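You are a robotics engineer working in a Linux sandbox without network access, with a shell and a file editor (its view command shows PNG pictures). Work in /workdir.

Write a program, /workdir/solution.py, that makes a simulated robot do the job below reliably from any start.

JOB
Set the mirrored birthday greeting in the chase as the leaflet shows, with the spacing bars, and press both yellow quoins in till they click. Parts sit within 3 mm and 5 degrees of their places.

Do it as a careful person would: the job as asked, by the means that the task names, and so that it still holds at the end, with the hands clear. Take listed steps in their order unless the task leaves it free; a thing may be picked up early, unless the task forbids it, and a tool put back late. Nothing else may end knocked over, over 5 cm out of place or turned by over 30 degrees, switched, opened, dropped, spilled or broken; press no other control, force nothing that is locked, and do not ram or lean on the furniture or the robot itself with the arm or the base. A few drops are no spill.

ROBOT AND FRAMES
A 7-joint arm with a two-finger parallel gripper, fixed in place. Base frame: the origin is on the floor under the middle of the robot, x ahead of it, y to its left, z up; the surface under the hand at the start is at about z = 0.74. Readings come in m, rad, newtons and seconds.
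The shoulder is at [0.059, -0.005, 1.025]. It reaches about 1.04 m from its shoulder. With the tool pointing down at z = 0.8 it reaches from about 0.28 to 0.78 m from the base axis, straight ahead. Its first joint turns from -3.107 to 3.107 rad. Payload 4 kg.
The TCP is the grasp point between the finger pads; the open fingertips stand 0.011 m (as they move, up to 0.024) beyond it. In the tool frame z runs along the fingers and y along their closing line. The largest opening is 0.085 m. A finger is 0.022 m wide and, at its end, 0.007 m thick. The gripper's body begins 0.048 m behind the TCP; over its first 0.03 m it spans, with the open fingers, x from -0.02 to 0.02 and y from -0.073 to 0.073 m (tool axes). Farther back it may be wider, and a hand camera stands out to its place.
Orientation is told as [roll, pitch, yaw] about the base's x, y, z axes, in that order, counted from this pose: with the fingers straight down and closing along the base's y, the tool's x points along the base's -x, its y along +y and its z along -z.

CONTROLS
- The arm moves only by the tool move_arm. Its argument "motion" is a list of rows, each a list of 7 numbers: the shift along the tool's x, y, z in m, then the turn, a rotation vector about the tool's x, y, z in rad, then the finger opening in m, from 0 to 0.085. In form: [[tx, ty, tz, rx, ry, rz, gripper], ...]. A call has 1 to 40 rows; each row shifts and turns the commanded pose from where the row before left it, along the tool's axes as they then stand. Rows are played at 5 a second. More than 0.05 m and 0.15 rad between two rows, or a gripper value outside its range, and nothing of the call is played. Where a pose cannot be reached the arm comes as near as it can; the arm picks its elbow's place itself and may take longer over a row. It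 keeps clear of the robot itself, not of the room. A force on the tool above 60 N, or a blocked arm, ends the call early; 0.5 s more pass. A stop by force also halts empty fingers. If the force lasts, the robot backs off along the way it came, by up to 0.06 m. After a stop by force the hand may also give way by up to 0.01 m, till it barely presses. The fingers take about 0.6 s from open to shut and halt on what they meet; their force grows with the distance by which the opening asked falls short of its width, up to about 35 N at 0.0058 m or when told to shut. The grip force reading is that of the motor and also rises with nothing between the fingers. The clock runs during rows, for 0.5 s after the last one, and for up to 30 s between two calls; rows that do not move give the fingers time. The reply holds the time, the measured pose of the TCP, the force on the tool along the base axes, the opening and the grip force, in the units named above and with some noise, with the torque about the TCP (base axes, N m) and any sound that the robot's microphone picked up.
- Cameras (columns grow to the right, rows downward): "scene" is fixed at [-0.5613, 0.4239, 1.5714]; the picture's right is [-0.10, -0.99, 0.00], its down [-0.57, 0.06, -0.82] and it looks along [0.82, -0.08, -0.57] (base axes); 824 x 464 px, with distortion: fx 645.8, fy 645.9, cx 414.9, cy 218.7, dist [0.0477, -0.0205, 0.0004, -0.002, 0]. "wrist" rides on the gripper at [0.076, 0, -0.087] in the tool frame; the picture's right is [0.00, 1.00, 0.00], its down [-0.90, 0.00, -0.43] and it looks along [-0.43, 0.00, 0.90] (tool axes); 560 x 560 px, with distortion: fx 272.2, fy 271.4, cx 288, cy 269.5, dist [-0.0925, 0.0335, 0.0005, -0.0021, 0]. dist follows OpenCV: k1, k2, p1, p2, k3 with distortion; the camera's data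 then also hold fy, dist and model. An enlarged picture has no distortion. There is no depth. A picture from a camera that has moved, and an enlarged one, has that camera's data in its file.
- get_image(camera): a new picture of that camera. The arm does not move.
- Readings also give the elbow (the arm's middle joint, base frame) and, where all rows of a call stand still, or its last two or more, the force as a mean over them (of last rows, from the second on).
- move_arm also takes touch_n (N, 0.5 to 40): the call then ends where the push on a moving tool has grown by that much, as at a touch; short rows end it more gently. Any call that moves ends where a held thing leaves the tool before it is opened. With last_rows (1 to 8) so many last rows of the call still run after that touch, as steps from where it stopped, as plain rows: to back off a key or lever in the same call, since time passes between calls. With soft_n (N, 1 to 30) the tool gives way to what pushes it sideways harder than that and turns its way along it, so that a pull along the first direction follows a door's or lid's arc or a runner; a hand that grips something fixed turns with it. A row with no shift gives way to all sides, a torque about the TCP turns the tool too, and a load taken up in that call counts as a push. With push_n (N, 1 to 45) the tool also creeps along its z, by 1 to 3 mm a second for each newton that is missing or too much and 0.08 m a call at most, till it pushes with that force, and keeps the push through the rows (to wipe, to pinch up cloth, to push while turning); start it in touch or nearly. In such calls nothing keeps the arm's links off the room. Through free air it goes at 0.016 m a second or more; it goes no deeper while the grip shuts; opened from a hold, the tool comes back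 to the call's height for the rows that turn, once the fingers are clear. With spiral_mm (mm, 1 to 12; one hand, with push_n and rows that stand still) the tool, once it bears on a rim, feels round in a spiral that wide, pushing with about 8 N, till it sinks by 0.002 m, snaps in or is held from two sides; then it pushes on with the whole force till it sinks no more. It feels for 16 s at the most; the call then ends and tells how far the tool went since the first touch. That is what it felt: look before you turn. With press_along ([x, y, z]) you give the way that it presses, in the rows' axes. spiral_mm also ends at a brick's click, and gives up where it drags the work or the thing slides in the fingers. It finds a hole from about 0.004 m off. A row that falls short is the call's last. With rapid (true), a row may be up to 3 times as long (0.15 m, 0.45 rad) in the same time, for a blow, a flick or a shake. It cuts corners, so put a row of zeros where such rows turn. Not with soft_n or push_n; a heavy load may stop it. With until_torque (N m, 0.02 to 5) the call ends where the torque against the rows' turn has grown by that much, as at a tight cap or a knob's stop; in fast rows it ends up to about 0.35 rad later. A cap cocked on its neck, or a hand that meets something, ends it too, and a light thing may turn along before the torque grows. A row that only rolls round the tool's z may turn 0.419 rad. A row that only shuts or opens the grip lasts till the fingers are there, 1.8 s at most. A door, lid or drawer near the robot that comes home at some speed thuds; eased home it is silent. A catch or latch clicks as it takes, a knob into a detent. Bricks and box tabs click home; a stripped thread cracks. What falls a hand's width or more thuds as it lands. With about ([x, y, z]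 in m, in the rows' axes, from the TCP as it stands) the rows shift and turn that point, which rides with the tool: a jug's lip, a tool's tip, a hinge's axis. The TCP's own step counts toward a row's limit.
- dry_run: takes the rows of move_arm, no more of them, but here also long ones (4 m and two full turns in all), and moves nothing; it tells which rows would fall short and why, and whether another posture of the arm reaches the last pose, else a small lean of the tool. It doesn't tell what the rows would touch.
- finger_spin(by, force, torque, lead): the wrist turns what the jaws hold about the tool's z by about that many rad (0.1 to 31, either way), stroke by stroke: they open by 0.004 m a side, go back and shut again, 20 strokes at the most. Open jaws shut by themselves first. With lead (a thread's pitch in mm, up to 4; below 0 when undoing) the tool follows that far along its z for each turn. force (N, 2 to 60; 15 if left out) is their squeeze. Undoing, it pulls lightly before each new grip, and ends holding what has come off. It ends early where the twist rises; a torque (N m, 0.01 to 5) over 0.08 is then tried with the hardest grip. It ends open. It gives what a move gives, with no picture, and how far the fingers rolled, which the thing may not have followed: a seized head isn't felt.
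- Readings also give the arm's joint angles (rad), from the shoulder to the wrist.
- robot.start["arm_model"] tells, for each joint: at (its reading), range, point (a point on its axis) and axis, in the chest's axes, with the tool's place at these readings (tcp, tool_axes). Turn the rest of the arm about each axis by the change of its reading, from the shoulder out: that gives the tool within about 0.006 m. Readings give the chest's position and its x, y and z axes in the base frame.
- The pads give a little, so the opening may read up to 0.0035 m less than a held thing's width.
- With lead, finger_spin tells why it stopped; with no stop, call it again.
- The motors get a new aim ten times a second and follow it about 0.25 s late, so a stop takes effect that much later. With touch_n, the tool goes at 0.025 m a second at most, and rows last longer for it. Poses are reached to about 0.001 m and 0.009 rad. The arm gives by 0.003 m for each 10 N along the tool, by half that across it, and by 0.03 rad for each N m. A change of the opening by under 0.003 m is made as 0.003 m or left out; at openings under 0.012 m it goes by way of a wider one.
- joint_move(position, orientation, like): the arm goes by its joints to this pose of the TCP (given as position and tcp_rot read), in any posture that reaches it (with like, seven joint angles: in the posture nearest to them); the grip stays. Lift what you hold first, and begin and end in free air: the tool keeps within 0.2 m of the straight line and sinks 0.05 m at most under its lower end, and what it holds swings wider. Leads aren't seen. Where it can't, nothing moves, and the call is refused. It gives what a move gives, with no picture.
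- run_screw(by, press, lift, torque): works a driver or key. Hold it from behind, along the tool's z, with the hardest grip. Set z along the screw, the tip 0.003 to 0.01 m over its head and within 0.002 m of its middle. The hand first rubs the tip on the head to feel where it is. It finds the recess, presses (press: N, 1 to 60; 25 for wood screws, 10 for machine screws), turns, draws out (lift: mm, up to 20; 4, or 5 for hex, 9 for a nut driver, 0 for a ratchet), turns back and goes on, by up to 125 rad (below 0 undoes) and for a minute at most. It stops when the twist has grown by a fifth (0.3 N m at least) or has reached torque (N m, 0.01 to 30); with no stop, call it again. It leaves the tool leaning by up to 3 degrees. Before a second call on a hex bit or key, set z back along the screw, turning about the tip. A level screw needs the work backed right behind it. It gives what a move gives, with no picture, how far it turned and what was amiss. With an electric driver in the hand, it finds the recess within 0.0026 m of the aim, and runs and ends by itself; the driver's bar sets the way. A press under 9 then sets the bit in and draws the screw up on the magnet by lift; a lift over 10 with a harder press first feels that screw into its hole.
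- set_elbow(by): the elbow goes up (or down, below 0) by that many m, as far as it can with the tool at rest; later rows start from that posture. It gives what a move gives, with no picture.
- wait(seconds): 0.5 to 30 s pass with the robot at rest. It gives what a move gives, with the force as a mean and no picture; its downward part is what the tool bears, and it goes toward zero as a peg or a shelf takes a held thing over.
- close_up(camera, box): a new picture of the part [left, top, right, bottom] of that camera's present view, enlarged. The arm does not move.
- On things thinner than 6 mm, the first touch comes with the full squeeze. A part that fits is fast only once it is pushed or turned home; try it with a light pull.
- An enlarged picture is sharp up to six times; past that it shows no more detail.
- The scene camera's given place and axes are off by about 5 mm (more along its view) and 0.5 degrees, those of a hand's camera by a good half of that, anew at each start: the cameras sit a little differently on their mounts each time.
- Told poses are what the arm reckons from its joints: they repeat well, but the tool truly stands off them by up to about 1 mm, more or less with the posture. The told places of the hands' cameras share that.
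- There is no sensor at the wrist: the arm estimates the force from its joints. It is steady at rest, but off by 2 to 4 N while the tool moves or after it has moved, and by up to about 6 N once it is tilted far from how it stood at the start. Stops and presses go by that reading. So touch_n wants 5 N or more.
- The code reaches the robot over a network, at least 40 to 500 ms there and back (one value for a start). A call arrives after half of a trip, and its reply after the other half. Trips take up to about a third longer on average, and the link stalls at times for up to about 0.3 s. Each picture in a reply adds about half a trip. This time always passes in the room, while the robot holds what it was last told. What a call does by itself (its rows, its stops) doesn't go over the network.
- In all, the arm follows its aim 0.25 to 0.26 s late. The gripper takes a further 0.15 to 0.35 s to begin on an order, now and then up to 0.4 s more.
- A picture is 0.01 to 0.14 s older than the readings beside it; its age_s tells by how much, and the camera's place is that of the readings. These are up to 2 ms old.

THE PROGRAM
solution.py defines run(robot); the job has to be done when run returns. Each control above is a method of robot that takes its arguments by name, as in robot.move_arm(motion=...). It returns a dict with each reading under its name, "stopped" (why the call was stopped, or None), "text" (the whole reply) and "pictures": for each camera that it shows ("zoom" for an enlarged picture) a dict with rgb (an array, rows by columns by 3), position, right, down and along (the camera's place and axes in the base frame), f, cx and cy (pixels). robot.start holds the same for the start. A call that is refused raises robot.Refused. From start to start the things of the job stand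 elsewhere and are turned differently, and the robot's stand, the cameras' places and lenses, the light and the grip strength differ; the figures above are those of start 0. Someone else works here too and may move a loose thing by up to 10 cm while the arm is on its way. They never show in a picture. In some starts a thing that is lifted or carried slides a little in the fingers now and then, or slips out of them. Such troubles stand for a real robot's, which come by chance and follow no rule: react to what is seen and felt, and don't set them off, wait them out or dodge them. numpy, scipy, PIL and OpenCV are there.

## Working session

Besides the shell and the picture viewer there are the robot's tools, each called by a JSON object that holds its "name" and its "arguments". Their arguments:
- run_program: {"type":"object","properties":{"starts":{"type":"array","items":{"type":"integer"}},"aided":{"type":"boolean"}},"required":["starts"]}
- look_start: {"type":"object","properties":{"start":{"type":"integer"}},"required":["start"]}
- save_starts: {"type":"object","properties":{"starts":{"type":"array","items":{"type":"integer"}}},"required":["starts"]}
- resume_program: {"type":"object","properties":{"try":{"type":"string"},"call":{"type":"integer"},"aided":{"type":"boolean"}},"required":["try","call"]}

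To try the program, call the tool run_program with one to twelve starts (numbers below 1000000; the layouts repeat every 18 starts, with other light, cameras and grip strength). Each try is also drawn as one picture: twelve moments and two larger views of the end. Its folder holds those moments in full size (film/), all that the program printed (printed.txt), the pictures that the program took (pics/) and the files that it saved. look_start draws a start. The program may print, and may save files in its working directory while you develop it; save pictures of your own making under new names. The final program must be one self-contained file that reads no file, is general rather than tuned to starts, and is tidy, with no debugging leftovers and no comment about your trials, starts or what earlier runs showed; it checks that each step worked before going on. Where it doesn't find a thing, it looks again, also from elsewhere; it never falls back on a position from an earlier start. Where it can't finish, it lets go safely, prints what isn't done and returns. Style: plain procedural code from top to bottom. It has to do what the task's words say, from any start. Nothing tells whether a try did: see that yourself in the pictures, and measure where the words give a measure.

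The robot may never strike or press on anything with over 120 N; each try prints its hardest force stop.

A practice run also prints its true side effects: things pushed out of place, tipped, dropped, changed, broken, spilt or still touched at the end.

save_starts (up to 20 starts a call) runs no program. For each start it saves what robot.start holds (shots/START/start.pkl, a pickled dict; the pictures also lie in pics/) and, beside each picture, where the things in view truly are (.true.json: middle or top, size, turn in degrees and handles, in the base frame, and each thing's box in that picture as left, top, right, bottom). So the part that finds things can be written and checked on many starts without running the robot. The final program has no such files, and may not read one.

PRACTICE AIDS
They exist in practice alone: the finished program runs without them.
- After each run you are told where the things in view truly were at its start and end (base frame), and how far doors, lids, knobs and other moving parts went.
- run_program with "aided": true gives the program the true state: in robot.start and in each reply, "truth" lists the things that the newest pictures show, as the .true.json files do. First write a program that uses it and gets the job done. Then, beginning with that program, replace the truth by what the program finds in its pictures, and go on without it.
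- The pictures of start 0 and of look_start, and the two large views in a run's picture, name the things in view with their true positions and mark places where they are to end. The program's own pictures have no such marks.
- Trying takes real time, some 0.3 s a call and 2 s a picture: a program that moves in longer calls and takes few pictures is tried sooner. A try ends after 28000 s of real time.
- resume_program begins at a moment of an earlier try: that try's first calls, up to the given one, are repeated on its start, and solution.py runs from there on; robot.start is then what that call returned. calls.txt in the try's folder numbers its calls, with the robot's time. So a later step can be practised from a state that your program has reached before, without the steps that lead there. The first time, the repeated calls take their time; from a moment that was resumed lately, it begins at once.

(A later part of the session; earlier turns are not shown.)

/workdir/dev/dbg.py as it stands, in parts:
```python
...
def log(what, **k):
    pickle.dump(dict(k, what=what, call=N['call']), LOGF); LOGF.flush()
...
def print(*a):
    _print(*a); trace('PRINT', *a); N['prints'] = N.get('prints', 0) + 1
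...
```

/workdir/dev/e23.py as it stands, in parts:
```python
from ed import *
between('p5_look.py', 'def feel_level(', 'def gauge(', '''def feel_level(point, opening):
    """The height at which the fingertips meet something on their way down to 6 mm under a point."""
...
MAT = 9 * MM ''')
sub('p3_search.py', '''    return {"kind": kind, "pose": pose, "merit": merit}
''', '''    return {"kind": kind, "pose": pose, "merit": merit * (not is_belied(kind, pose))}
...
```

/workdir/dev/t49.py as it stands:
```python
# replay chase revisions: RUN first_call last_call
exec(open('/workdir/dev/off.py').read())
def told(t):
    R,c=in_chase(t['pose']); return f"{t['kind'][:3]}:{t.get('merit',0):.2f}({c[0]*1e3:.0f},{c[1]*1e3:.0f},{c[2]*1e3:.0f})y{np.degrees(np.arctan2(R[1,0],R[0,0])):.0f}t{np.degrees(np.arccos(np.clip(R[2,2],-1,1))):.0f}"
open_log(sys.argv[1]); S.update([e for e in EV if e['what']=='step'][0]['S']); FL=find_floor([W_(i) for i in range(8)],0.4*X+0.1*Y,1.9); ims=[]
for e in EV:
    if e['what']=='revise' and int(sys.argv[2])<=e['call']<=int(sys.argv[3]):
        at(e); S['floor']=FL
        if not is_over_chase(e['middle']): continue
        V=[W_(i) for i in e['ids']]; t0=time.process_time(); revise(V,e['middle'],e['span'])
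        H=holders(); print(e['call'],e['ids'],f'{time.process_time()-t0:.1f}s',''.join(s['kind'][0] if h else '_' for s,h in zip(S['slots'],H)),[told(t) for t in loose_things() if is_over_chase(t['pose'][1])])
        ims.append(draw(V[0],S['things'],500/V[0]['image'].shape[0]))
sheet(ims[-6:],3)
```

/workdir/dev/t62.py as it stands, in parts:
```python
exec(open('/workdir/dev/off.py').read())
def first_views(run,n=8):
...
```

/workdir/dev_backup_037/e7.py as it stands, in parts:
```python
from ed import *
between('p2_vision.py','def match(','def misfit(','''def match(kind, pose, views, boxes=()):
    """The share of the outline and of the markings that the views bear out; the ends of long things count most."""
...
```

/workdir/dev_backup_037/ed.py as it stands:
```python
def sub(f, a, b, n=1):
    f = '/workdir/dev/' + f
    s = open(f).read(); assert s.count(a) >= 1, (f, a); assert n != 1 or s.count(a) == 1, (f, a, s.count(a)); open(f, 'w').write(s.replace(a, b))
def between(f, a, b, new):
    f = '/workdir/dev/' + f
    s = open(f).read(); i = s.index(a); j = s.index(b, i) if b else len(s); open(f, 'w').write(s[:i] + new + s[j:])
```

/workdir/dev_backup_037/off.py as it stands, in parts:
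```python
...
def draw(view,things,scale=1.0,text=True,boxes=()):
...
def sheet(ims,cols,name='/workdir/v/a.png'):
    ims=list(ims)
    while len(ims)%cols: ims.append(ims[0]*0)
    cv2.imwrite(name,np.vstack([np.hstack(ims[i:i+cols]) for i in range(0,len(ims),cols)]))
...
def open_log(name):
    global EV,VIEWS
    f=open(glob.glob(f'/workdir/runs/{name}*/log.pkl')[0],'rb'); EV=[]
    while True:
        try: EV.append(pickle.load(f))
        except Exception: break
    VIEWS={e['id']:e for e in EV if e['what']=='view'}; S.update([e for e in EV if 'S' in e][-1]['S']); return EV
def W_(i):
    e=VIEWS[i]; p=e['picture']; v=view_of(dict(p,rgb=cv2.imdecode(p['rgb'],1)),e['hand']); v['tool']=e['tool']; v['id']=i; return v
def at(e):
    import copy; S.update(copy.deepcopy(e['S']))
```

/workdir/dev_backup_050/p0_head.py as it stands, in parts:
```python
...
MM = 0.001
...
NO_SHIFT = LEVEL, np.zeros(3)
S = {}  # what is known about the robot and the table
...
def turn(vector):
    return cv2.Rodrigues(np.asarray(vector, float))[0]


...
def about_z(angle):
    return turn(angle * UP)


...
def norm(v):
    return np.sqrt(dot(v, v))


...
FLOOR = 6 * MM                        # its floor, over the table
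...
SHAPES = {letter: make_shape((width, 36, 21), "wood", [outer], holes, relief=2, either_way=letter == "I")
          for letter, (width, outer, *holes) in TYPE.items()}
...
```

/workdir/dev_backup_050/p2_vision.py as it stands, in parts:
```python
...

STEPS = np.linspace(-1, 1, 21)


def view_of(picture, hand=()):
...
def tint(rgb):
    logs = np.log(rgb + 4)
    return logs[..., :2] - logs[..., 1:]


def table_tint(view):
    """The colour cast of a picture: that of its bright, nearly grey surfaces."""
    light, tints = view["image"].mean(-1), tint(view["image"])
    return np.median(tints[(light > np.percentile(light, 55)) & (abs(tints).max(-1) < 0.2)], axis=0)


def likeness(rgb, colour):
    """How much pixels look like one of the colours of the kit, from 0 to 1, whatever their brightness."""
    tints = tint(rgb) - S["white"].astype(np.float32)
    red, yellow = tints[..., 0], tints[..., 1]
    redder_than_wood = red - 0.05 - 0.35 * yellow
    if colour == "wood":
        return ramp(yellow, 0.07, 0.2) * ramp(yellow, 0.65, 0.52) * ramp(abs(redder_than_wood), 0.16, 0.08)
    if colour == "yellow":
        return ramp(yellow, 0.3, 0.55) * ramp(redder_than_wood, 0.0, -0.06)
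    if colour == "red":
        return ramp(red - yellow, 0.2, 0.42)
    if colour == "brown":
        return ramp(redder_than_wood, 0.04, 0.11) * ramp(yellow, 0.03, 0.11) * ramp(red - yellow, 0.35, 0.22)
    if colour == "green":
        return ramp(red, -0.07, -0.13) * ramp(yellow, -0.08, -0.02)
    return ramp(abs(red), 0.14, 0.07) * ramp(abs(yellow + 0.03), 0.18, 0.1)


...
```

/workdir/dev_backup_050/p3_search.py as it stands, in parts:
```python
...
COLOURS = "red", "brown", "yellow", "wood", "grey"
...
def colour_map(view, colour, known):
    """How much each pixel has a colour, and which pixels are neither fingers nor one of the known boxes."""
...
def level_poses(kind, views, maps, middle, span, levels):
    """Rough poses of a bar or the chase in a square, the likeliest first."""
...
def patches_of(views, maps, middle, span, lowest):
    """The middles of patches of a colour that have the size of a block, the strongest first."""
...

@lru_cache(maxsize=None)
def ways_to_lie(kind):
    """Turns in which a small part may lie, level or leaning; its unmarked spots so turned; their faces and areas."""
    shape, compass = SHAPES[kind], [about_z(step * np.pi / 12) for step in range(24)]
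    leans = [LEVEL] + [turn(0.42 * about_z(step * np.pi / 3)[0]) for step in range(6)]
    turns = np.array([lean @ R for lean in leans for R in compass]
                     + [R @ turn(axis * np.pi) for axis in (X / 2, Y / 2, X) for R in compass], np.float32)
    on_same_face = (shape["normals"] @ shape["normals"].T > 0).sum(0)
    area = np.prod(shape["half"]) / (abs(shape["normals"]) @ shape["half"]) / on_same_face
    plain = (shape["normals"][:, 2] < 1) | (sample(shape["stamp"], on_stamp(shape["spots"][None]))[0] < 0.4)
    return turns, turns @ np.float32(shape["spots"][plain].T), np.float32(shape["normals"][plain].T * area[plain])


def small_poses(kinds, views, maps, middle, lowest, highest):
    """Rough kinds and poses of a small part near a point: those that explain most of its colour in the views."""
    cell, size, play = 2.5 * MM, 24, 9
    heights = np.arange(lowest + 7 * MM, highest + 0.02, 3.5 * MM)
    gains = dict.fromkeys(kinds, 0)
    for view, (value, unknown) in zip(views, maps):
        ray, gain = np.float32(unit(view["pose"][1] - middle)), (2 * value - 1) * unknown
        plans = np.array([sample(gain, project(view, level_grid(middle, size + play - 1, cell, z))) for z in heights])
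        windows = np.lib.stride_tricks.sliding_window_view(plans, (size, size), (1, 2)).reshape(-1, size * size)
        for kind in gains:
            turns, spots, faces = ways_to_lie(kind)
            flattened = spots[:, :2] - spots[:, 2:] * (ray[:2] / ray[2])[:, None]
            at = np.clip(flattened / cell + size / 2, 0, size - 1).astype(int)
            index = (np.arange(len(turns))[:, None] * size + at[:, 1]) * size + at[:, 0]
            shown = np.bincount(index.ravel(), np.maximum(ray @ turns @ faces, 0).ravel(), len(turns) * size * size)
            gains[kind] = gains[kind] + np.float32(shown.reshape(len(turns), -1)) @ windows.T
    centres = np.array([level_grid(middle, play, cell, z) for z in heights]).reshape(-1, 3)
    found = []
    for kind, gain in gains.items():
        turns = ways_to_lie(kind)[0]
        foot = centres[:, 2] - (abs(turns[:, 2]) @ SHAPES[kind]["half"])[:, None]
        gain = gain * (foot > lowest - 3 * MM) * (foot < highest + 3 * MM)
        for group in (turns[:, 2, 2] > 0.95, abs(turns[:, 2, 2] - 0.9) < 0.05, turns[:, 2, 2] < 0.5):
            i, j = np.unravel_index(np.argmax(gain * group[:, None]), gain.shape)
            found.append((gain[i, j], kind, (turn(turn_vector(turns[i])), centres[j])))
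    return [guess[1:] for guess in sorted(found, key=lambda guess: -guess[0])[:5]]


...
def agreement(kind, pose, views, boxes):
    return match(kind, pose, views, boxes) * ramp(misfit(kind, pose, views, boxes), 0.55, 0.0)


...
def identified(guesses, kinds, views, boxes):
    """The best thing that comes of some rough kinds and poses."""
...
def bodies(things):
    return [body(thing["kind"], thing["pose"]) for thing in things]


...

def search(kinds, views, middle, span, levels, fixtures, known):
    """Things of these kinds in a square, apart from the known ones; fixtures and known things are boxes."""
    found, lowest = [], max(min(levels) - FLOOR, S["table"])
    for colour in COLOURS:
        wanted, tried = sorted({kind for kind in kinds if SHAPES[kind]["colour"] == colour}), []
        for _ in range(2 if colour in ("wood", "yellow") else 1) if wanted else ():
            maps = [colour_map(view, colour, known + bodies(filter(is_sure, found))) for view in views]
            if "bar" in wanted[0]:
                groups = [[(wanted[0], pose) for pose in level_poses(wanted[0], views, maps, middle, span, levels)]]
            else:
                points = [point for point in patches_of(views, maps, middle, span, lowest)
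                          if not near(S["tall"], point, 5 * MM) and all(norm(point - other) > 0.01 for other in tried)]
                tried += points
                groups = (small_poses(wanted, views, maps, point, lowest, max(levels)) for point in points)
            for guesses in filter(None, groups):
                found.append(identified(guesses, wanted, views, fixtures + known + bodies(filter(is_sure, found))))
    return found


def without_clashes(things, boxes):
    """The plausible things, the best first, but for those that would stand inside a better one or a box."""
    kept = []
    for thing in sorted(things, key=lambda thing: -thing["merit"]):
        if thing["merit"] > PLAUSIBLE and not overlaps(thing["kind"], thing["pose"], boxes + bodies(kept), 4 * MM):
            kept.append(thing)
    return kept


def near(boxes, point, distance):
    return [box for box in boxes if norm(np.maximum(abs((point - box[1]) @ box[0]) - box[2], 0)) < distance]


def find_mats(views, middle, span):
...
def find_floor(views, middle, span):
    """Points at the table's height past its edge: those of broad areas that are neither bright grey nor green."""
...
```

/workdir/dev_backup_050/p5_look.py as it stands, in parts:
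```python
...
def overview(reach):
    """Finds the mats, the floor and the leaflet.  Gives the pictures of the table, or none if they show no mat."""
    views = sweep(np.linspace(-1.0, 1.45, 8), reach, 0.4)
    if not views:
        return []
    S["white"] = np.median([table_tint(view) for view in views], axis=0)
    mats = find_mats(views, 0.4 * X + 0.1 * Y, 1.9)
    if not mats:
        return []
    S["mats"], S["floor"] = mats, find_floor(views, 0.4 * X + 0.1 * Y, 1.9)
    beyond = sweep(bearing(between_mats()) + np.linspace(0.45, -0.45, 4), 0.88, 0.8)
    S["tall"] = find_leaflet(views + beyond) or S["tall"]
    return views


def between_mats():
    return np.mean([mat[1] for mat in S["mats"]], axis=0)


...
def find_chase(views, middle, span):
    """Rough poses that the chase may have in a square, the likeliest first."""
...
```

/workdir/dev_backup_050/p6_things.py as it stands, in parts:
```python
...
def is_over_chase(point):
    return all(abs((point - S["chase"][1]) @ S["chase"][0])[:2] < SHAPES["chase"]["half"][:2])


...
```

{"name": "save_starts", "arguments": {"starts": [31019,31020,31021,31022,31023,31024,31025,31026,31027,31028,31029,31030,31031,31032,31033,31034,31035,31036,31037,31038]}}

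```text
shots/31019: start.pkl, pics/000_scene.true.json, pics/000_wrist.true.json
shots/31020: start.pkl, pics/000_scene.true.json, pics/000_wrist.true.json
shots/31021: start.pkl, pics/000_scene.true.json, pics/000_wrist.true.json
shots/31022: start.pkl, pics/000_scene.true.json, pics/000_wrist.true.json
shots/31023: start.pkl, pics/000_scene.true.json, pics/000_wrist.true.json
shots/31024: start.pkl, pics/000_scene.true.json, pics/000_wrist.true.json
shots/31025: start.pkl, pics/000_scene.true.json, pics/000_wrist.true.json
shots/31026: start.pkl, pics/000_scene.true.json, pics/000_wrist.true.json
shots/31027: start.pkl, pics/000_scene.true.json, pics/000_wrist.true.json
shots/31028: start.pkl, pics/000_scene.true.json, pics/000_wrist.true.json
shots/31029: start.pkl, pics/000_scene.true.json, pics/000_wrist.true.json
shots/31030: start.pkl, pics/000_scene.true.json, pics/000_wrist.true.json
shots/31031: start.pkl, pics/000_scene.true.json, pics/000_wrist.true.json
shots/31032: start.pkl, pics/000_scene.true.json, pics/000_wrist.true.json
shots/31033: start.pkl, pics/000_scene.true.json, pics/000_wrist.true.json
shots/31034: start.pkl, pics/000_scene.true.json, pics/000_wrist.true.json
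shots/31035: start.pkl, pics/000_scene.true.json, pics/000_wrist.true.json
shots/31036: start.pkl, pics/000_scene.true.json, pics/000_wrist.true.json
shots/31037: start.pkl, pics/000_scene.true.json, pics/000_wrist.true.json
shots/31038: start.pkl, pics/000_scene.true.json, pics/000_wrist.true.json
```

{"name": "save_starts", "arguments": {"starts": [31039,31040,31041,31042,31043,31044,31045,31046,31047,31048,31049,31050,31051,31052,31053,31054,31055,31056,31057,31058]}}

```text
shots/31039: start.pkl, pics/000_scene.true.json, pics/000_wrist.true.json
shots/31040: start.pkl, pics/000_scene.true.json, pics/000_wrist.true.json
shots/31041: start.pkl, pics/000_scene.true.json, pics/000_wrist.true.json
shots/31042: start.pkl, pics/000_scene.true.json, pics/000_wrist.true.json
shots/31043: start.pkl, pics/000_scene.true.json, pics/000_wrist.true.json
shots/31044: start.pkl, pics/000_scene.true.json, pics/000_wrist.true.json
shots/31045: start.pkl, pics/000_scene.true.json, pics/000_wrist.true.json
shots/31046: start.pkl, pics/000_scene.true.json, pics/000_wrist.true.json
shots/31047: start.pkl, pics/000_scene.true.json, pics/000_wrist.true.json
shots/31048: start.pkl, pics/000_scene.true.json, pics/000_wrist.true.json
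shots/31049: start.pkl, pics/000_scene.true.json, pics/000_wrist.true.json
shots/31050: start.pkl, pics/000_scene.true.json, pics/000_wrist.true.json
shots/31051: start.pkl, pics/000_scene.true.json, pics/000_wrist.true.json
shots/31052: start.pkl, pics/000_scene.true.json, pics/000_wrist.true.json
shots/31053: start.pkl, pics/000_scene.true.json, pics/000_wrist.true.json
shots/31054: start.pkl, pics/000_scene.true.json, pics/000_wrist.true.json
shots/31055: start.pkl, pics/000_scene.true.json, pics/000_wrist.true.json
shots/31056: start.pkl, pics/000_scene.true.json, pics/000_wrist.true.json
shots/31057: start.pkl, pics/000_scene.true.json, pics/000_wrist.true.json
shots/31058: start.pkl, pics/000_scene.true.json, pics/000_wrist.true.json
```

{"name": "save_starts", "arguments": {"starts": [31059,31060,31061,31062,31063,31064,31065,31066,31067,31068,31069,31070,31071,31072,31073,31074,31075,31076,31077,31078]}}

```text
shots/31059: start.pkl, pics/000_scene.true.json, pics/000_wrist.true.json
shots/31060: start.pkl, pics/000_scene.true.json, pics/000_wrist.true.json
shots/31061: start.pkl, pics/000_scene.true.json, pics/000_wrist.true.json
shots/31062: start.pkl, pics/000_scene.true.json, pics/000_wrist.true.json
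shots/31063: start.pkl, pics/000_scene.true.json, pics/000_wrist.true.json
shots/31064: start.pkl, pics/000_scene.true.json, pics/000_wrist.true.json
shots/31065: start.pkl, pics/000_scene.true.json, pics/000_wrist.true.json
shots/31066: start.pkl, pics/000_scene.true.json, pics/000_wrist.true.json
shots/31067: start.pkl, pics/000_scene.true.json, pics/000_wrist.true.json
shots/31068: start.pkl, pics/000_scene.true.json, pics/000_wrist.true.json
shots/31069: start.pkl, pics/000_scene.true.json, pics/000_wrist.true.json
shots/31070: start.pkl, pics/000_scene.true.json, pics/000_wrist.true.json
shots/31071: start.pkl, pics/000_scene.true.json, pics/000_wrist.true.json
shots/31072: start.pkl, pics/000_scene.true.json, pics/000_wrist.true.json
shots/31073: start.pkl, pics/000_scene.true.json, pics/000_wrist.true.json
shots/31074: start.pkl, pics/000_scene.true.json, pics/000_wrist.true.json
shots/31075: start.pkl, pics/000_scene.true.json, pics/000_wrist.true.json
shots/31076: start.pkl, pics/000_scene.true.json, pics/000_wrist.true.json
shots/31077: start.pkl, pics/000_scene.true.json, pics/000_wrist.true.json
shots/31078: start.pkl, pics/000_scene.true.json, pics/000_wrist.true.json
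```

{"name": "save_starts", "arguments": {"starts": [31079,31080,31081,31082,31083,31084,31085,31086,31087,31088,31089,31090,31091,31092,31093,31094,31095,31096,31097,31098]}}

```text
shots/31079: start.pkl, pics/000_scene.true.json, pics/000_wrist.true.json
shots/31080: start.pkl, pics/000_scene.true.json, pics/000_wrist.true.json
shots/31081: start.pkl, pics/000_scene.true.json, pics/000_wrist.true.json
shots/31082: start.pkl, pics/000_scene.true.json, pics/000_wrist.true.json
shots/31083: start.pkl, pics/000_scene.true.json, pics/000_wrist.true.json
shots/31084: start.pkl, pics/000_scene.true.json, pics/000_wrist.true.json
shots/31085: start.pkl, pics/000_scene.true.json, pics/000_wrist.true.json
shots/31086: start.pkl, pics/000_scene.true.json, pics/000_wrist.true.json
shots/31087: start.pkl, pics/000_scene.true.json, pics/000_wrist.true.json
shots/31088: start.pkl, pics/000_scene.true.json, pics/000_wrist.true.json
shots/31089: start.pkl, pics/000_scene.true.json, pics/000_wrist.true.json
shots/31090: start.pkl, pics/000_scene.true.json, pics/000_wrist.true.json
shots/31091: start.pkl, pics/000_scene.true.json, pics/000_wrist.true.json
shots/31092: start.pkl, pics/000_scene.true.json, pics/000_wrist.true.json
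shots/31093: start.pkl, pics/000_scene.true.json, pics/000_wrist.true.json
shots/31094: start.pkl, pics/000_scene.true.json, pics/000_wrist.true.json
shots/31095: start.pkl, pics/000_scene.true.json, pics/000_wrist.true.json
shots/31096: start.pkl, pics/000_scene.true.json, pics/000_wrist.true.json
shots/31097: start.pkl, pics/000_scene.true.json, pics/000_wrist.true.json
shots/31098: start.pkl, pics/000_scene.true.json, pics/000_wrist.true.json
```

{"name": "save_starts", "arguments": {"starts": [31099,31100,31101,31102,31103,31104,31105,31106,31107,31108,31109,31110,31111,31112,31113,31114,31115,31116,31117,31118]}}

```text
shots/31099: start.pkl, pics/000_scene.true.json, pics/000_wrist.true.json
shots/31100: start.pkl, pics/000_scene.true.json, pics/000_wrist.true.json
shots/31101: start.pkl, pics/000_scene.true.json, pics/000_wrist.true.json
shots/31102: start.pkl, pics/000_scene.true.json, pics/000_wrist.true.json
shots/31103: start.pkl, pics/000_scene.true.json, pics/000_wrist.true.json
shots/31104: start.pkl, pics/000_scene.true.json, pics/000_wrist.true.json
shots/31105: start.pkl, pics/000_scene.true.json, pics/000_wrist.true.json
shots/31106: start.pkl, pics/000_scene.true.json, pics/000_wrist.true.json
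shots/31107: start.pkl, pics/000_scene.true.json, pics/000_wrist.true.json
shots/31108: start.pkl, pics/000_scene.true.json, pics/000_wrist.true.json
shots/31109: start.pkl, pics/000_scene.true.json, pics/000_wrist.true.json
shots/31110: start.pkl, pics/000_scene.true.json, pics/000_wrist.true.json
shots/31111: start.pkl, pics/000_scene.true.json, pics/000_wrist.true.json
shots/31112: start.pkl, pics/000_scene.true.json, pics/000_wrist.true.json
shots/31113: start.pkl, pics/000_scene.true.json, pics/000_wrist.true.json
shots/31114: start.pkl, pics/000_scene.true.json, pics/000_wrist.true.json
shots/31115: start.pkl, pics/000_scene.true.json, pics/000_wrist.true.json
shots/31116: start.pkl, pics/000_scene.true.json, pics/000_wrist.true.json
shots/31117: start.pkl, pics/000_scene.true.json, pics/000_wrist.true.json
shots/31118: start.pkl, pics/000_scene.true.json, pics/000_wrist.true.json
```

{"name": "save_starts", "arguments": {"starts": [31119,31120,31121,31122,31123,31124,31125,31126,31127,31128,31129,31130,31131,31132,31133,31134,31135,31136,31137,31138]}}

```text
shots/31119: start.pkl, pics/000_scene.true.json, pics/000_wrist.true.json
shots/31120: start.pkl, pics/000_scene.true.json, pics/000_wrist.true.json
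shots/31121: start.pkl, pics/000_scene.true.json, pics/000_wrist.true.json
shots/31122: start.pkl, pics/000_scene.true.json, pics/000_wrist.true.json
shots/31123: start.pkl, pics/000_scene.true.json, pics/000_wrist.true.json
shots/31124: start.pkl, pics/000_scene.true.json, pics/000_wrist.true.json
shots/31125: start.pkl, pics/000_scene.true.json, pics/000_wrist.true.json
shots/31126: start.pkl, pics/000_scene.true.json, pics/000_wrist.true.json
shots/31127: start.pkl, pics/000_scene.true.json, pics/000_wrist.true.json
shots/31128: start.pkl, pics/000_scene.true.json, pics/000_wrist.true.json
shots/31129: start.pkl, pics/000_scene.true.json, pics/000_wrist.true.json
shots/31130: start.pkl, pics/000_scene.true.json, pics/000_wrist.true.json
shots/31131: start.pkl, pics/000_scene.true.json, pics/000_wrist.true.json
shots/31132: start.pkl, pics/000_scene.true.json, pics/000_wrist.true.json
shots/31133: start.pkl, pics/000_scene.true.json, pics/000_wrist.true.json
shots/31134: start.pkl, pics/000_scene.true.json, pics/000_wrist.true.json
shots/31135: start.pkl, pics/000_scene.true.json, pics/000_wrist.true.json
shots/31136: start.pkl, pics/000_scene.true.json, pics/000_wrist.true.json
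shots/31137: start.pkl, pics/000_scene.true.json, pics/000_wrist.true.json
shots/31138: start.pkl, pics/000_scene.true.json, pics/000_wrist.true.json
```

```bash
cd /workdir/dev; cat > t63.py <<'EOF'
import cv2,glob,numpy as np
np.set_printoptions(suppress=True,precision=1)
R=[]
for d in sorted(glob.glob('/workdir/shots/*')):
    im=cv2.imread(d+'/pics/000_wrist.png')[...,::-1].astype(np.float32); top=im[:300]
    b=cv2.GaussianBlur(top,(0,0),0.7); px=b.reshape(-1,3); sat=(px.max(-1)>250).mean(); u=px[px.max(-1)<248]
    L=np.log(u+4); t=L[:,:2]-L[:,1:]; k=(u.mean(-1)>np.percentile(u.mean(-1),55))&(abs(t).max(-1)<0.2); w=np.median(t[k],axis=0)
    g=top.mean(-1); noise=np.median(abs(g-cv2.medianBlur(g,3)))/np.median(g)
    hand=np.median(im[470:540,230:330]); gy,gx=np.gradient(cv2.GaussianBlur(im.mean(-1),(0,0),.5)); sharp=np.percentile(np.hypot(gx,gy),99.7)/np.percentile(px,85)
    R.append((int(d.split('/')[-1]),sat,np.percentile(px.mean(-1),75),w[0]*100,w[1]*100,noise*1000,hand,sharp*100))
R=np.array(R); print(len(R))
for i,n in enumerate('sat light red yellow noise hand sharp'.split(),1):
    o=np.argsort(R[:,i]); print(n,'median %.2f'%np.median(R[:,i]),'low',[(int(R[j,0]),round(float(R[j,i]),2)) for j in o[:4]],'high',[(int(R[j,0]),round(float(R[j,i]),2)) for j in o[::-1][:6]])
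EOF
python3 t63.py
```

```text
158
sat median 0.00 low [(0, 0.0), (10, 0.0), (13, 0.0), (12, 0.0)] high [(30025, 0.51), (31058, 0.21), (31062, 0.08), (31084, 0.06), (31065, 0.06), (31016, 0.05)]
light median 163.13 low [(31014, 94.18), (31019, 99.8), (31085, 100.88), (31127, 106.74)] high [(30025, 254.5), (31036, 228.26), (31058, 225.19), (31062, 220.83), (1, 217.94), (31016, 215.95)]
red median 3.52 low [(30025, -6.96), (31110, -4.32), (31001, -3.38), (31075, -2.98)] high [(31087, 11.64), (31047, 10.05), (31118, 9.36), (31098, 8.93), (31032, 8.65), (9, 8.36)]
yellow median 6.13 low [(31009, -1.41), (31135, -1.23), (31001, 0.79), (31122, 0.89)] high [(30025, 13.23), (31044, 12.83), (31058, 12.34), (31107, 12.0), (31116, 11.77), (2, 11.47)]
noise median 3.94 low [(15, 0.0), (30025, 1.45), (31039, 1.89), (1, 2.07)] high [(31087, 12.15), (31019, 11.58), (31079, 10.79), (31073, 10.6), (31015, 10.24), (31035, 9.58)]
hand median 23.00 low [(31014, 13.0), (31013, 15.0), (31114, 15.0), (2, 16.0)] high [(30025, 50.0), (31036, 38.0), (31062, 36.0), (31005, 35.0), (31084, 34.0), (17, 34.0)]
sharp median 31.68 low [(31100, 20.37), (31092, 22.35), (31020, 22.93), (31047, 22.97)] high [(31079, 49.14), (31031, 48.63), (31081, 47.57), (31076, 47.32), (31037, 44.62), (31113, 44.05)]
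```

```bash
cd /workdir/dev; cat > e31.py <<'EOF'
from ed import *
between('p2_vision.py', 'def table_tint(', 'def likeness(', '''def table_tint(views):
    """The colour cast of some pictures: that of their bright, nearly grey surfaces, where these aren't burnt out."""
    pixels = np.concatenate([view["image"][view["image"].max(-1) < BURNT_OUT] for view in views])
    light, tints = pixels.mean(-1), tint(pixels)
    return np.median(tints[(light > np.percentile(light, 55)) & (abs(tints).max(-1) < 0.2)], axis=0)


''')
sub('p2_vision.py', '''    red, yellow = tints[..., 0], tints[..., 1]
''', '''    red, yellow = np.moveaxis(np.where(rgb[..., :2] < BURNT_OUT, tints, np.maximum(tints, 0)), -1, 0)
''')
sub('p2_vision.py', '''STEPS = np.linspace(-1, 1, 21)
''', '''STEPS = np.linspace(-1, 1, 21)
BURNT_OUT = 245  # a channel that reads more than this may truly be brighter still
''')
sub('p5_look.py', 'np.median([table_tint(view) for view in views], axis=0)', 'table_tint(views)')
EOF
python3 e31.py; cat > t64.py <<'EOF'
exec(open('/workdir/dev/off.py').read())
open_log('051_start30025'); S['mount']=NO_SHIFT; S['table']=0.74; V=[W_(i) for i in range(8)]
S['white']=table_tint(V); print(S['white']*100)
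S['mats']=find_mats(V,0.4*X+0.1*Y,1.9); print([(m[1],m[2]*1e3) for m in S['mats']])
print([(p[1],round(agreement('chase',p,V,[]),2)) for p in find_chase(V,between_mats(),0.55)], len(find_floor(V,0.4*X+0.1*Y,1.9)))
ims=[]
for c in ('green','wood','yellow','brown'): ims.append(cv2.resize(np.uint8(255*likeness(V[2]['image'],c))[...,None].repeat(3,-1),(400,400)))
open_log('051_start30021'); ids=sorted(VIEWS)[-4:]
r=[e for e in EV if e['what']=='revise' and is_over_chase(e['middle']) and e['span']<0.2][-1]; at(r)
for i in r['ids'][:2]:
    v=W_(i); ims+= [draw(v,[],400/v['image'].shape[0]),draw(v,[t for t in S['things'] if is_over_chase(t['pose'][1])],400/v['image'].shape[0])]
sheet([cv2.resize(i,(400,400)) for i in ims],4)
EOF
python3 t64.py; ./tr.sh 051_start30021 160 | grep -A24 -m1 "DROP Y" | tail -25
```

```text
[10.51 10.81]
[(array([ 0.43, -0.47,  0.74]), array([122.75, 118.  ,   4.5 ])), (array([0.44, 0.11, 0.74]), array([123.92, 118.31,   4.5 ]))]
[(array([ 0.49, -0.18,  0.75]), np.float64(0.54)), (array([ 0.47, -0.18,  0.75]), np.float64(0.34)), (array([ 0.5 , -0.18,  0.75]), np.float64(0.31)), (array([ 0.49, -0.18,  0.75]), np.float64(0.31)), (array([ 0.49, -0.18,  0.75]), np.float64(0.3)), (array([ 0.49, -0.17,  0.75]), np.float64(0.23))] 25761
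  DROP Y 15 20
PRINT The letter Y slipped out of the fingers.
  enter False
STEP 34 call 606 slot 15 Y None None cpu 85
  examine None
STEP 35 call 726 slot 15 Y None None cpu 111
STEP 36 call 829 slot 15 Y None None cpu 129
STEP 37 call 933 slot 15 Y None None cpu 147
STEP 38 call 1037 slot 15 Y None None cpu 165
PRINT Not done: letter Y, red bar, silver bar, quoin, quoin.
PRINT steps 39 calls 1038 views 366 cpu 165
```

View /workdir/v/a.png

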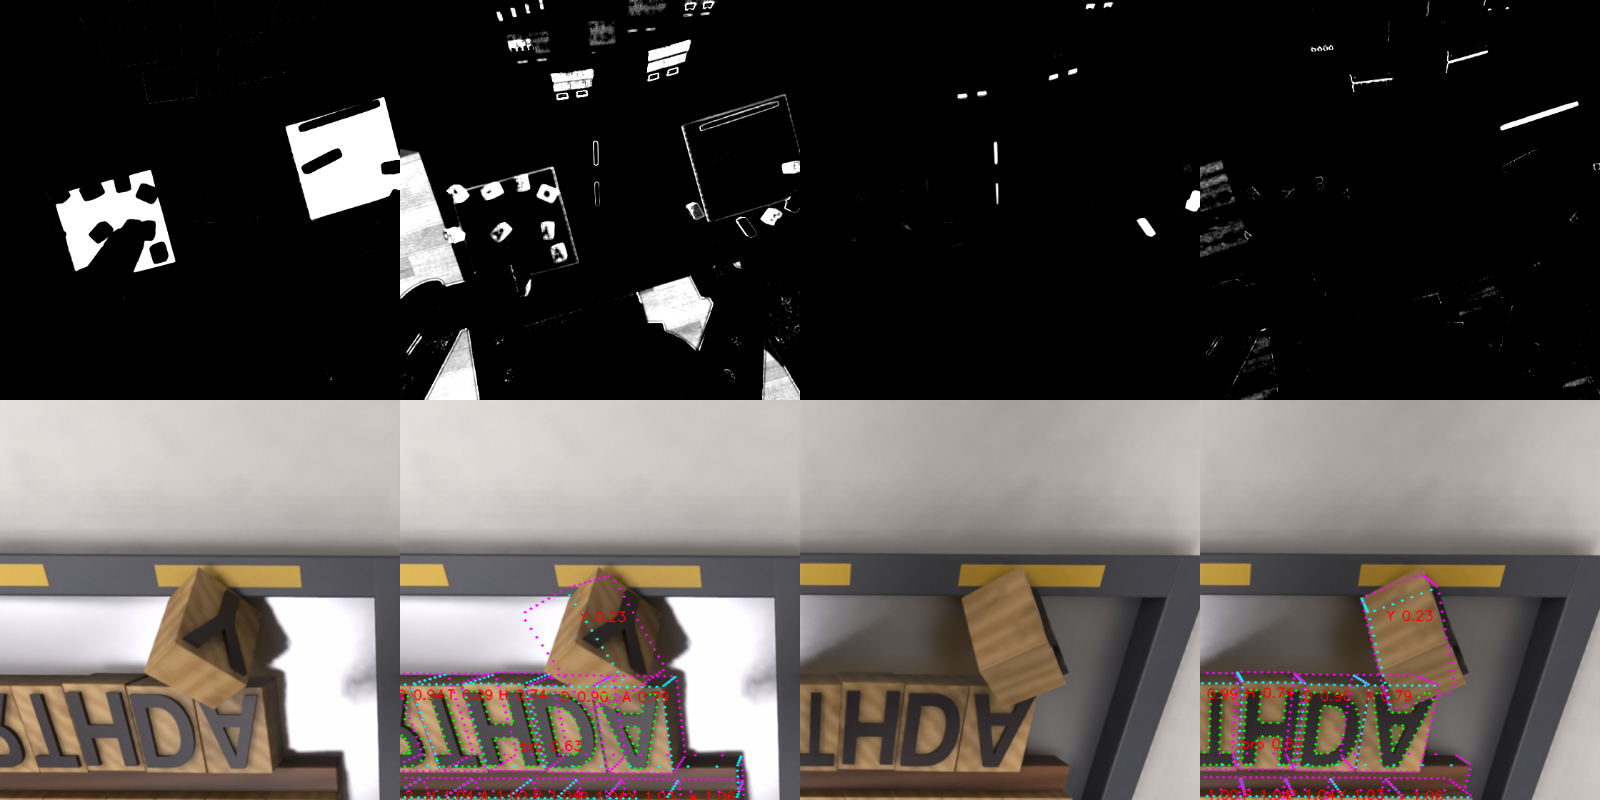

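```bash
cd /workdir/dev; cat > e32.py <<'EOF'
from ed import *
between('p3_search.py', '@lru_cache(maxsize=None)', '    on_same_face =', '''@lru_cache(maxsize=None)
def ways_to_lie(kind, propped):
    """Turns in which a small part may lie, or be propped up; its unmarked spots so turned; their faces and areas."""
    shape, compass = SHAPES[kind], [about_z(step * np.pi / 12) for step in range(24)]
    leans = [LEVEL] + [turn(0.42 * about_z(step * np.pi / 3)[0]) for step in range(6)]
    tilts = [turn(axis * np.pi) for axis in (X / 2, Y / 2, X)]
    if propped:  # a spiral that covers all tilts evenly
        leans, tilts = [], [turn(np.arccos(z) * about_z(2.4 * n)[0]) for n, z in enumerate(np.linspace(0.95, -1, 90))]
    turns = np.float32([lean @ R for lean in leans for R in compass] + [R @ tilt for tilt in tilts for R in compass])
''')
sub('p3_search.py', 'def small_poses(kinds, views, maps, middle, lowest, highest):', 'def small_poses(kinds, views, maps, middle, lowest, highest, propped):')
sub('p3_search.py', 'turns, spots, faces = ways_to_lie(kind)', 'turns, spots, faces = ways_to_lie(kind, propped)')
sub('p3_search.py', 'turns = ways_to_lie(kind)[0]', 'turns = ways_to_lie(kind, propped)[0]')
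sub('p3_search.py', '''        for group in (turns[:, 2, 2] > 0.95, abs(turns[:, 2, 2] - 0.9) < 0.05, turns[:, 2, 2] < 0.5):
            i, j = np.unravel_index(np.argmax(gain * group[:, None]), gain.shape)
''', '''        groups = np.digitize(turns[:, 2, 2], [-0.5, 0.0, 0.5] if propped else [0.5, 0.95])
        for group in set(groups):
            i, j = np.unravel_index(np.argmax(gain * (groups == group)[:, None]), gain.shape)
''')
between('p3_search.py', 'def search(', 'def without_clashes', '''def search(kinds, views, middle, span, levels, fixtures, known):
    """Things of these kinds in a square, apart from the known ones; fixtures and known things are boxes."""
    found, heights = [], (max(min(levels) - FLOOR, S["table"]), max(levels))
    for colour in COLOURS:
        wanted, tried = sorted({kind for kind in kinds if SHAPES[kind]["colour"] == colour}), []
        for _ in range(2 if colour in ("wood", "yellow") else 1) if wanted else ():
            taken = known + bodies(filter(is_sure, found))
            maps = [colour_map(view, colour, taken) for view in views]
            if "bar" in wanted[0]:
                guesses = [(wanted[0], pose) for pose in level_poses(wanted[0], views, maps, middle, span, levels)]
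                found += [identified(guesses, wanted, views, fixtures + taken)] if guesses else []
                continue
            points = [point for point in patches_of(views, maps, middle, span, heights[0])
                      if not near(S["tall"], point, 5 * MM) and all(norm(point - other) > 0.01 for other in tried)]
            tried += points
            for point in points:
                boxes = fixtures + known + bodies(filter(is_sure, found))
                found.append(identified(small_poses(wanted, views, maps, point, *heights, False), wanted, views, boxes))
                if found[-1]["merit"] < 0.45 and span < 0.35:
                    propped = identified(small_poses(wanted, views, maps, point, *heights, True), wanted, views, boxes)
                    found += [propped] * int(propped["merit"] > 0.45)
    return found


''')
EOF
python3 e32.py; awk 'length>120' p[0-9]_*.py; python3 t49.py 051_start30021 590 760
```

```text
601 [154, 155] 8.9s *HAPPY*bBIRTHDA_____ ['P:0.46(-38,-43,22)y-145t125']
606 [154, 155, 156, 157] 5.6s *HAPPY*bBIRTHDA_____ ['Y:0.68(-38,-44,21)y-44t68']
618 [162, 163] 8.1s *HAPPY*bBIRTHDA_____ ['Y:0.23(-36,-42,23)y-146t104']
623 [162, 163, 164, 165] 10.6s *HAPPY*bBIRTHDA_____ ['Y:0.78(-38,-43,22)y-44t68']
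627 [166, 167] 16.8s *HAPPY*bBIRTHDA_____ []
647 [176, 177] 14.3s *HAPPY*bBIRTHDA_____ []
721 [212, 213] 7.2s *HAPPY*bBIRTHDA_____ ['P:0.46(-38,-43,22)y-145t126']
726 [212, 213, 214, 215] 6.4s *HAPPY*bBIRTHDA_____ ['Y:0.69(-38,-44,21)y-44t68']
755 [228, 229] 13.8s *HAPPY*bBIRTHDA_____ []
```

View /workdir/v/a.png

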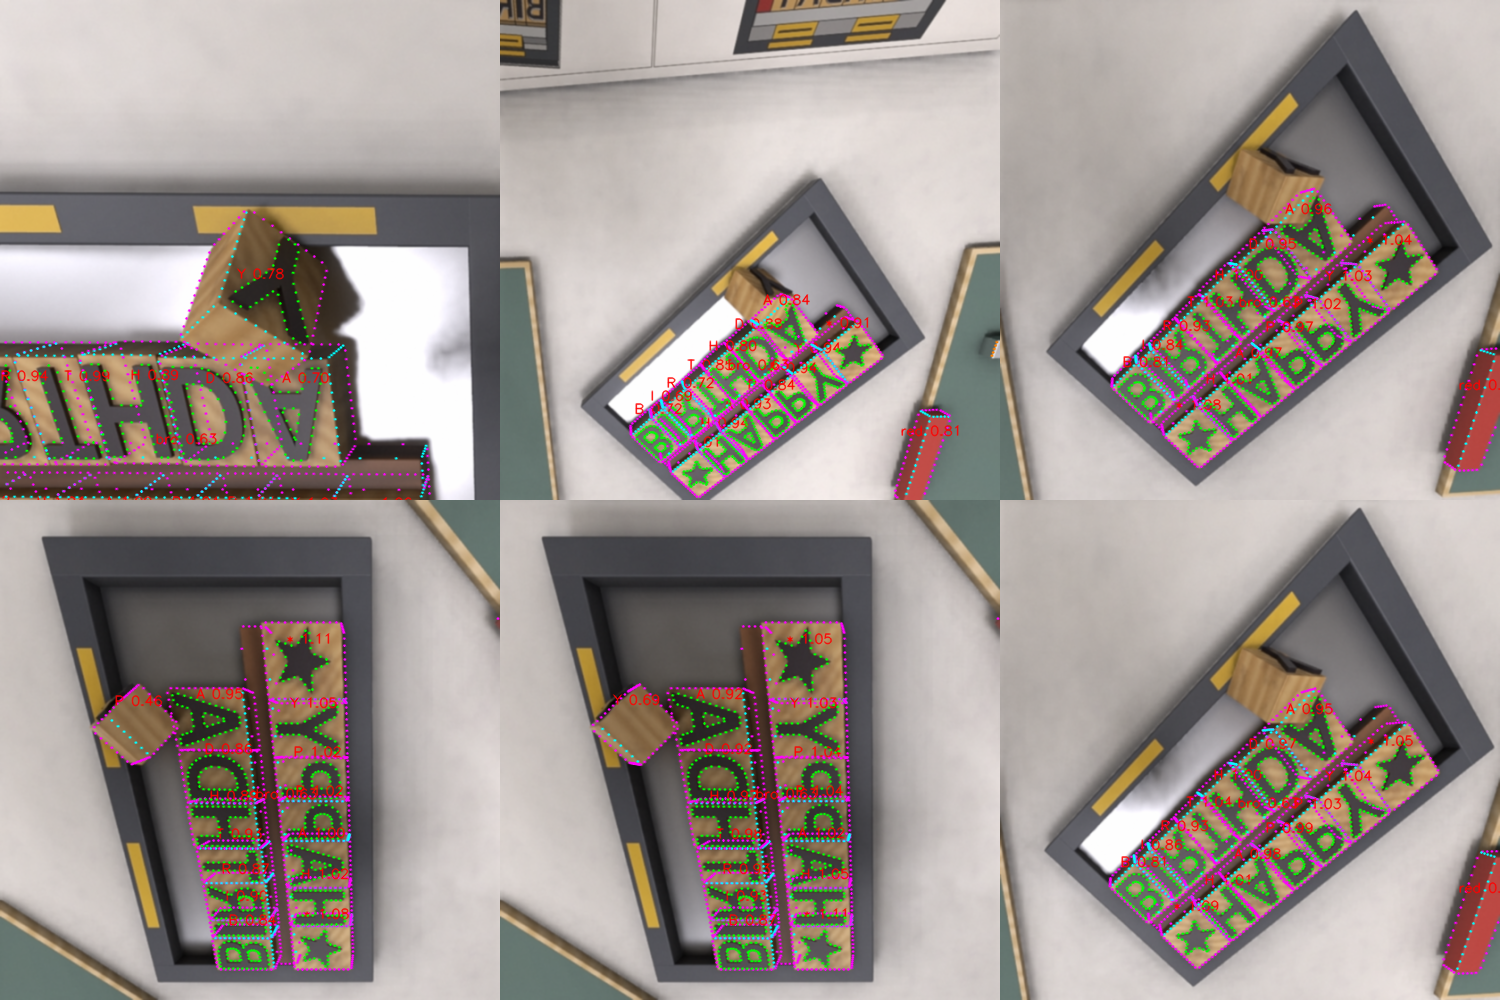

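```bash
cd /workdir/dev; wc -l p[0-9]_*.py; cat mk.sh; cat j_multi.py; cat dbg.py | head -120; ls /workdir/runs | tail -20
```

```text
   280 p0_head.py
   224 p2_vision.py
   314 p3_search.py
   211 p4_arm.py
   130 p5_look.py
   221 p6_things.py
   261 p7_grip.py
   386 p8_set.py
    50 p9_run.py
  2077 total
#!/bin/bash
cd /workdir/dev
cat $(ls p[0-9]_*.py) "$@" > /workdir/solution.py && python3 -m py_compile /workdir/solution.py && wc -l /workdir/solution.py
CANDS=[('042_start30015',40),('042_start30010',41),('042_start30013',42)]
_resume=resume
def resume(robot):
    global RES
    def time_of(run,step):
        L=open(f'/workdir/runs/{run}/trace.txt').read().split('\n'); i=[k for k,l in enumerate(L) if l.startswith(f'STEP {step} ')][0]
        return float([l for l in L[:i] if ' t ' in l and ' p [' in l][-1].split(' t ')[1].split()[0])
    RES=min(CANDS,key=lambda c:abs(time_of(*c)-robot.start['time_s'])); print(RES,time_of(*RES),robot.start['time_s'])
    _resume(robot); inspect_chase()


import pickle, time, copy, traceback, base64
np.set_printoptions(suppress=True, precision=2, linewidth=200)
_G = dict(globals())
LOGF, TRACE = open('log.pkl', 'wb'), open('trace.txt', 'w')
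N = dict(call=0, view=0, step=0)
def state():
    return {k: v for k, v in S.items() if k not in ('robot', 'lens', 'reply')}
def log(what, **k):
    pickle.dump(dict(k, what=what, call=N['call']), LOGF); LOGF.flush()
def trace(*a):
    _print(*a, file=TRACE, flush=True)
_print = print
def print(*a):
    _print(*a); trace('PRINT', *a); N['prints'] = N.get('prints', 0) + 1
def told(t):
    if not t: return str(t)
    R, c = t['pose']
    if S.get('chase') and is_over_chase(c):
        R, c = in_chase(t['pose']); w = 'in'
    else: c = c - S['table'] * UP; w = 'at'
    return f"{t['kind'][:3]}:{t.get('merit', 0):.2f} {w}({c[0]*1e3:.1f},{c[1]*1e3:.1f},{c[2]*1e3:.1f}) y{np.degrees(np.arctan2(R[1,0],R[0,0])):.1f} t{np.degrees(np.arccos(np.clip(R[2,2],-1,1))):.0f}"
class Counting:
    def __init__(self, robot): self.robot, self.start, self.Refused = robot, robot.start, robot.Refused
    def __getattr__(self, name):
        def f(**k):
            r = getattr(self.robot, name)(**k); N['call'] += 1; return r
        return f
def view_of(picture, hand=()):
    view = _G['view_of'](picture, hand)
    view['id'] = N['view']; N['view'] += 1
    log('view', id=view['id'], picture=dict(picture, rgb=cv2.imencode('.png', picture['rgb'])[1]), hand=list(hand), tool=S['tool'], mount=S['mount'])
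    return view
def call(control, **arguments):
    ok = _G['call'](control, **arguments); r = S['reply']
    p = in_chase(S['tool'])[1] if S.get('chase') and is_over_chase(S['tool'][1]) else S['tool'][1]
    trace('      ', N['call'], control[:4], len(arguments.get('motion', [])), *[f'{k}={v}' for k, v in arguments.items() if k in ('touch_n', 'push_n')], 't', r['time_s'], 'p', np.round(p * 1e3, 1), 'F', r['ft_force'], 'w', r['width'], 'j', np.round(np.array(r['joint angles'])[[2, 6]], 2), (r['stopped'] or '')[:70], r.get('heard') or '')
    return ok
def revise(views, middle, span):
    log('revise', S=state(), ids=[v['id'] for v in views], middle=middle, span=span)
    old = list(S['things']); t0 = time.process_time()
    _G['revise'](views, middle, span)
    new = [t for t in S['things'] if not any(t is o for o in old)]
    trace('    revise', [v['id'] for v in views], f'{span:.2f} {time.process_time()-t0:.1f}s', len(old), '>', len(S['things']), ' | '.join(map(told, new)))
def check_load(view):
    log('load', S=state(), id=view['id']); before = S['held']['pose']
    v = _G['check_load'](view)
    a = S['held']['pose']
    trace('    load', N['view'] - 1, bool(v), 'shift', (a[1] - before[1]) * 1e3, 'turn', np.degrees(turn_vector(a[0] @ before[0].T)))
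    return v
def follow_chase(pose):
    d = in_chase(pose); trace('    chase', d[1][:2] * 1e3, f'{np.degrees(turn_vector(d[0])[2]):.2f}')
    _G['follow_chase'](pose)
def pick(thing, pose, opening, held):
    g = inverse(held['pose'])
    trace('  pick', told(thing), f"lean {np.degrees(norm(lean_of(pose[0]))):.0f} w {held['width']*1e3:.0f} open {opening*1e3:.0f} askew {held['askew']} tip", (g[1] + g[0][:, 2] * fingertip(held['width'])) * 1e3)
    r = _G['pick'](thing, pose, opening, held); trace('  picked', r); return r
def traced(name, show=lambda r: r):
    def f(*a, **k):
        r = _G[name](*a, **k); trace('  ' + name, show(r)); return r
    globals()[name] = f
traced('examine', told); traced('find', told); traced('enter'); traced('lay_aside'); traced('inspect_chase'); traced('gauge', lambda r: (r, S['table'], S['mount'][1] * 1e3, S['chase'][1], [(b[1], b[0][:, 2], b[2][0]) for b in S['tall']]))
traced('feel_level', lambda r: (r - S['table']) * 1e3); traced('tip_off'); traced('drag'); traced('pinch_out'); traced('drag_for', lambda r: r and r[3]); traced('take'); traced('draw_chase')
traced('push_for', lambda r: r and (r[0], in_chase(r[1])[1] * 1e3 - (fingertip(r[0]) * 1e3 - 4) * UP, r[2] @ S['chase'][0] * 1e3, round(np.degrees(heading_of(in_chase(r[1])[0])))))
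def next_step():
    log('step', S=state(), step=N['step'])
    left = unfinished()
    if left: trace('STEP', N['step'], 'call', N['call'], 'slot', [k is left[0][0] for k in S['slots']].index(True), left[0][0]['kind'], told(left[0][1]), left[0][1] and offsets(left[0][1], left[0][0]).min(0) * 1e3, f'cpu {time.process_time():.0f}')
    N['step'] += 1
    if left and STOP(left[0][0], left[0][1]) or N.get('prints', 0) > 40 or N['step'] > 130: return False
    return _G['next_step']()
STOP = lambda slot, thing: False
def events(name):
    f = open(name, 'rb')
    while True:
        try: yield pickle.load(f)
        except Exception: return
def resume(robot):
    import glob
    name, hit = glob.glob(f'/workdir/runs/{RES[0]}*/log.pkl')[0], RES[1]
    E = [e for e in events(name) if e['what'] == 'lens' or e['what'] == 'step' and e['step'] == hit]
    lens, e = E[0]['lens'], E[1]; log('lens', lens=lens); trace('RESUME', name, hit)
    S.update(tipped=[], felt=0.0, draws=0, locked=0, filled=0, floor=np.zeros((0, 3))); S.update(e['S']); [k.setdefault('presses', 0) for k in S['slots']]; N.update(call=e['call'], step=hit)
    S.update(robot=robot, lens=lens, reply=robot.start); aim = S['aim']
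    call('wait', seconds=0.5); S['aim'] = aim
def BODY(robot):
    while next_step():
        pass
    rise(); print('left:', [slot['kind'] for slot, _ in unfinished()])
def run(robot):
    robot = Counting(robot)
    try:
        if robot.start['time_s'] > 5: resume(robot); BODY(robot)
        else:
            log('lens', lens=robot.start['pictures']['wrist']); _G['run'](robot)
    except Exception:
        print(traceback.format_exc())
    log('end', S=state())
    print('steps', N['step'], 'calls', N['call'], 'views', N['view'], f'cpu {time.process_time():.0f}')
042_start30018
042_start30019
043_start30015
044_start30015
045_start30015
046_start30015
047_start30010
048_start30013
049_start30010
050_start30013
051_start30020
051_start30021
051_start30022
051_start30023
051_start30024
051_start30025
051_start30026
051_start30027
051_start30028
051_start30029
```

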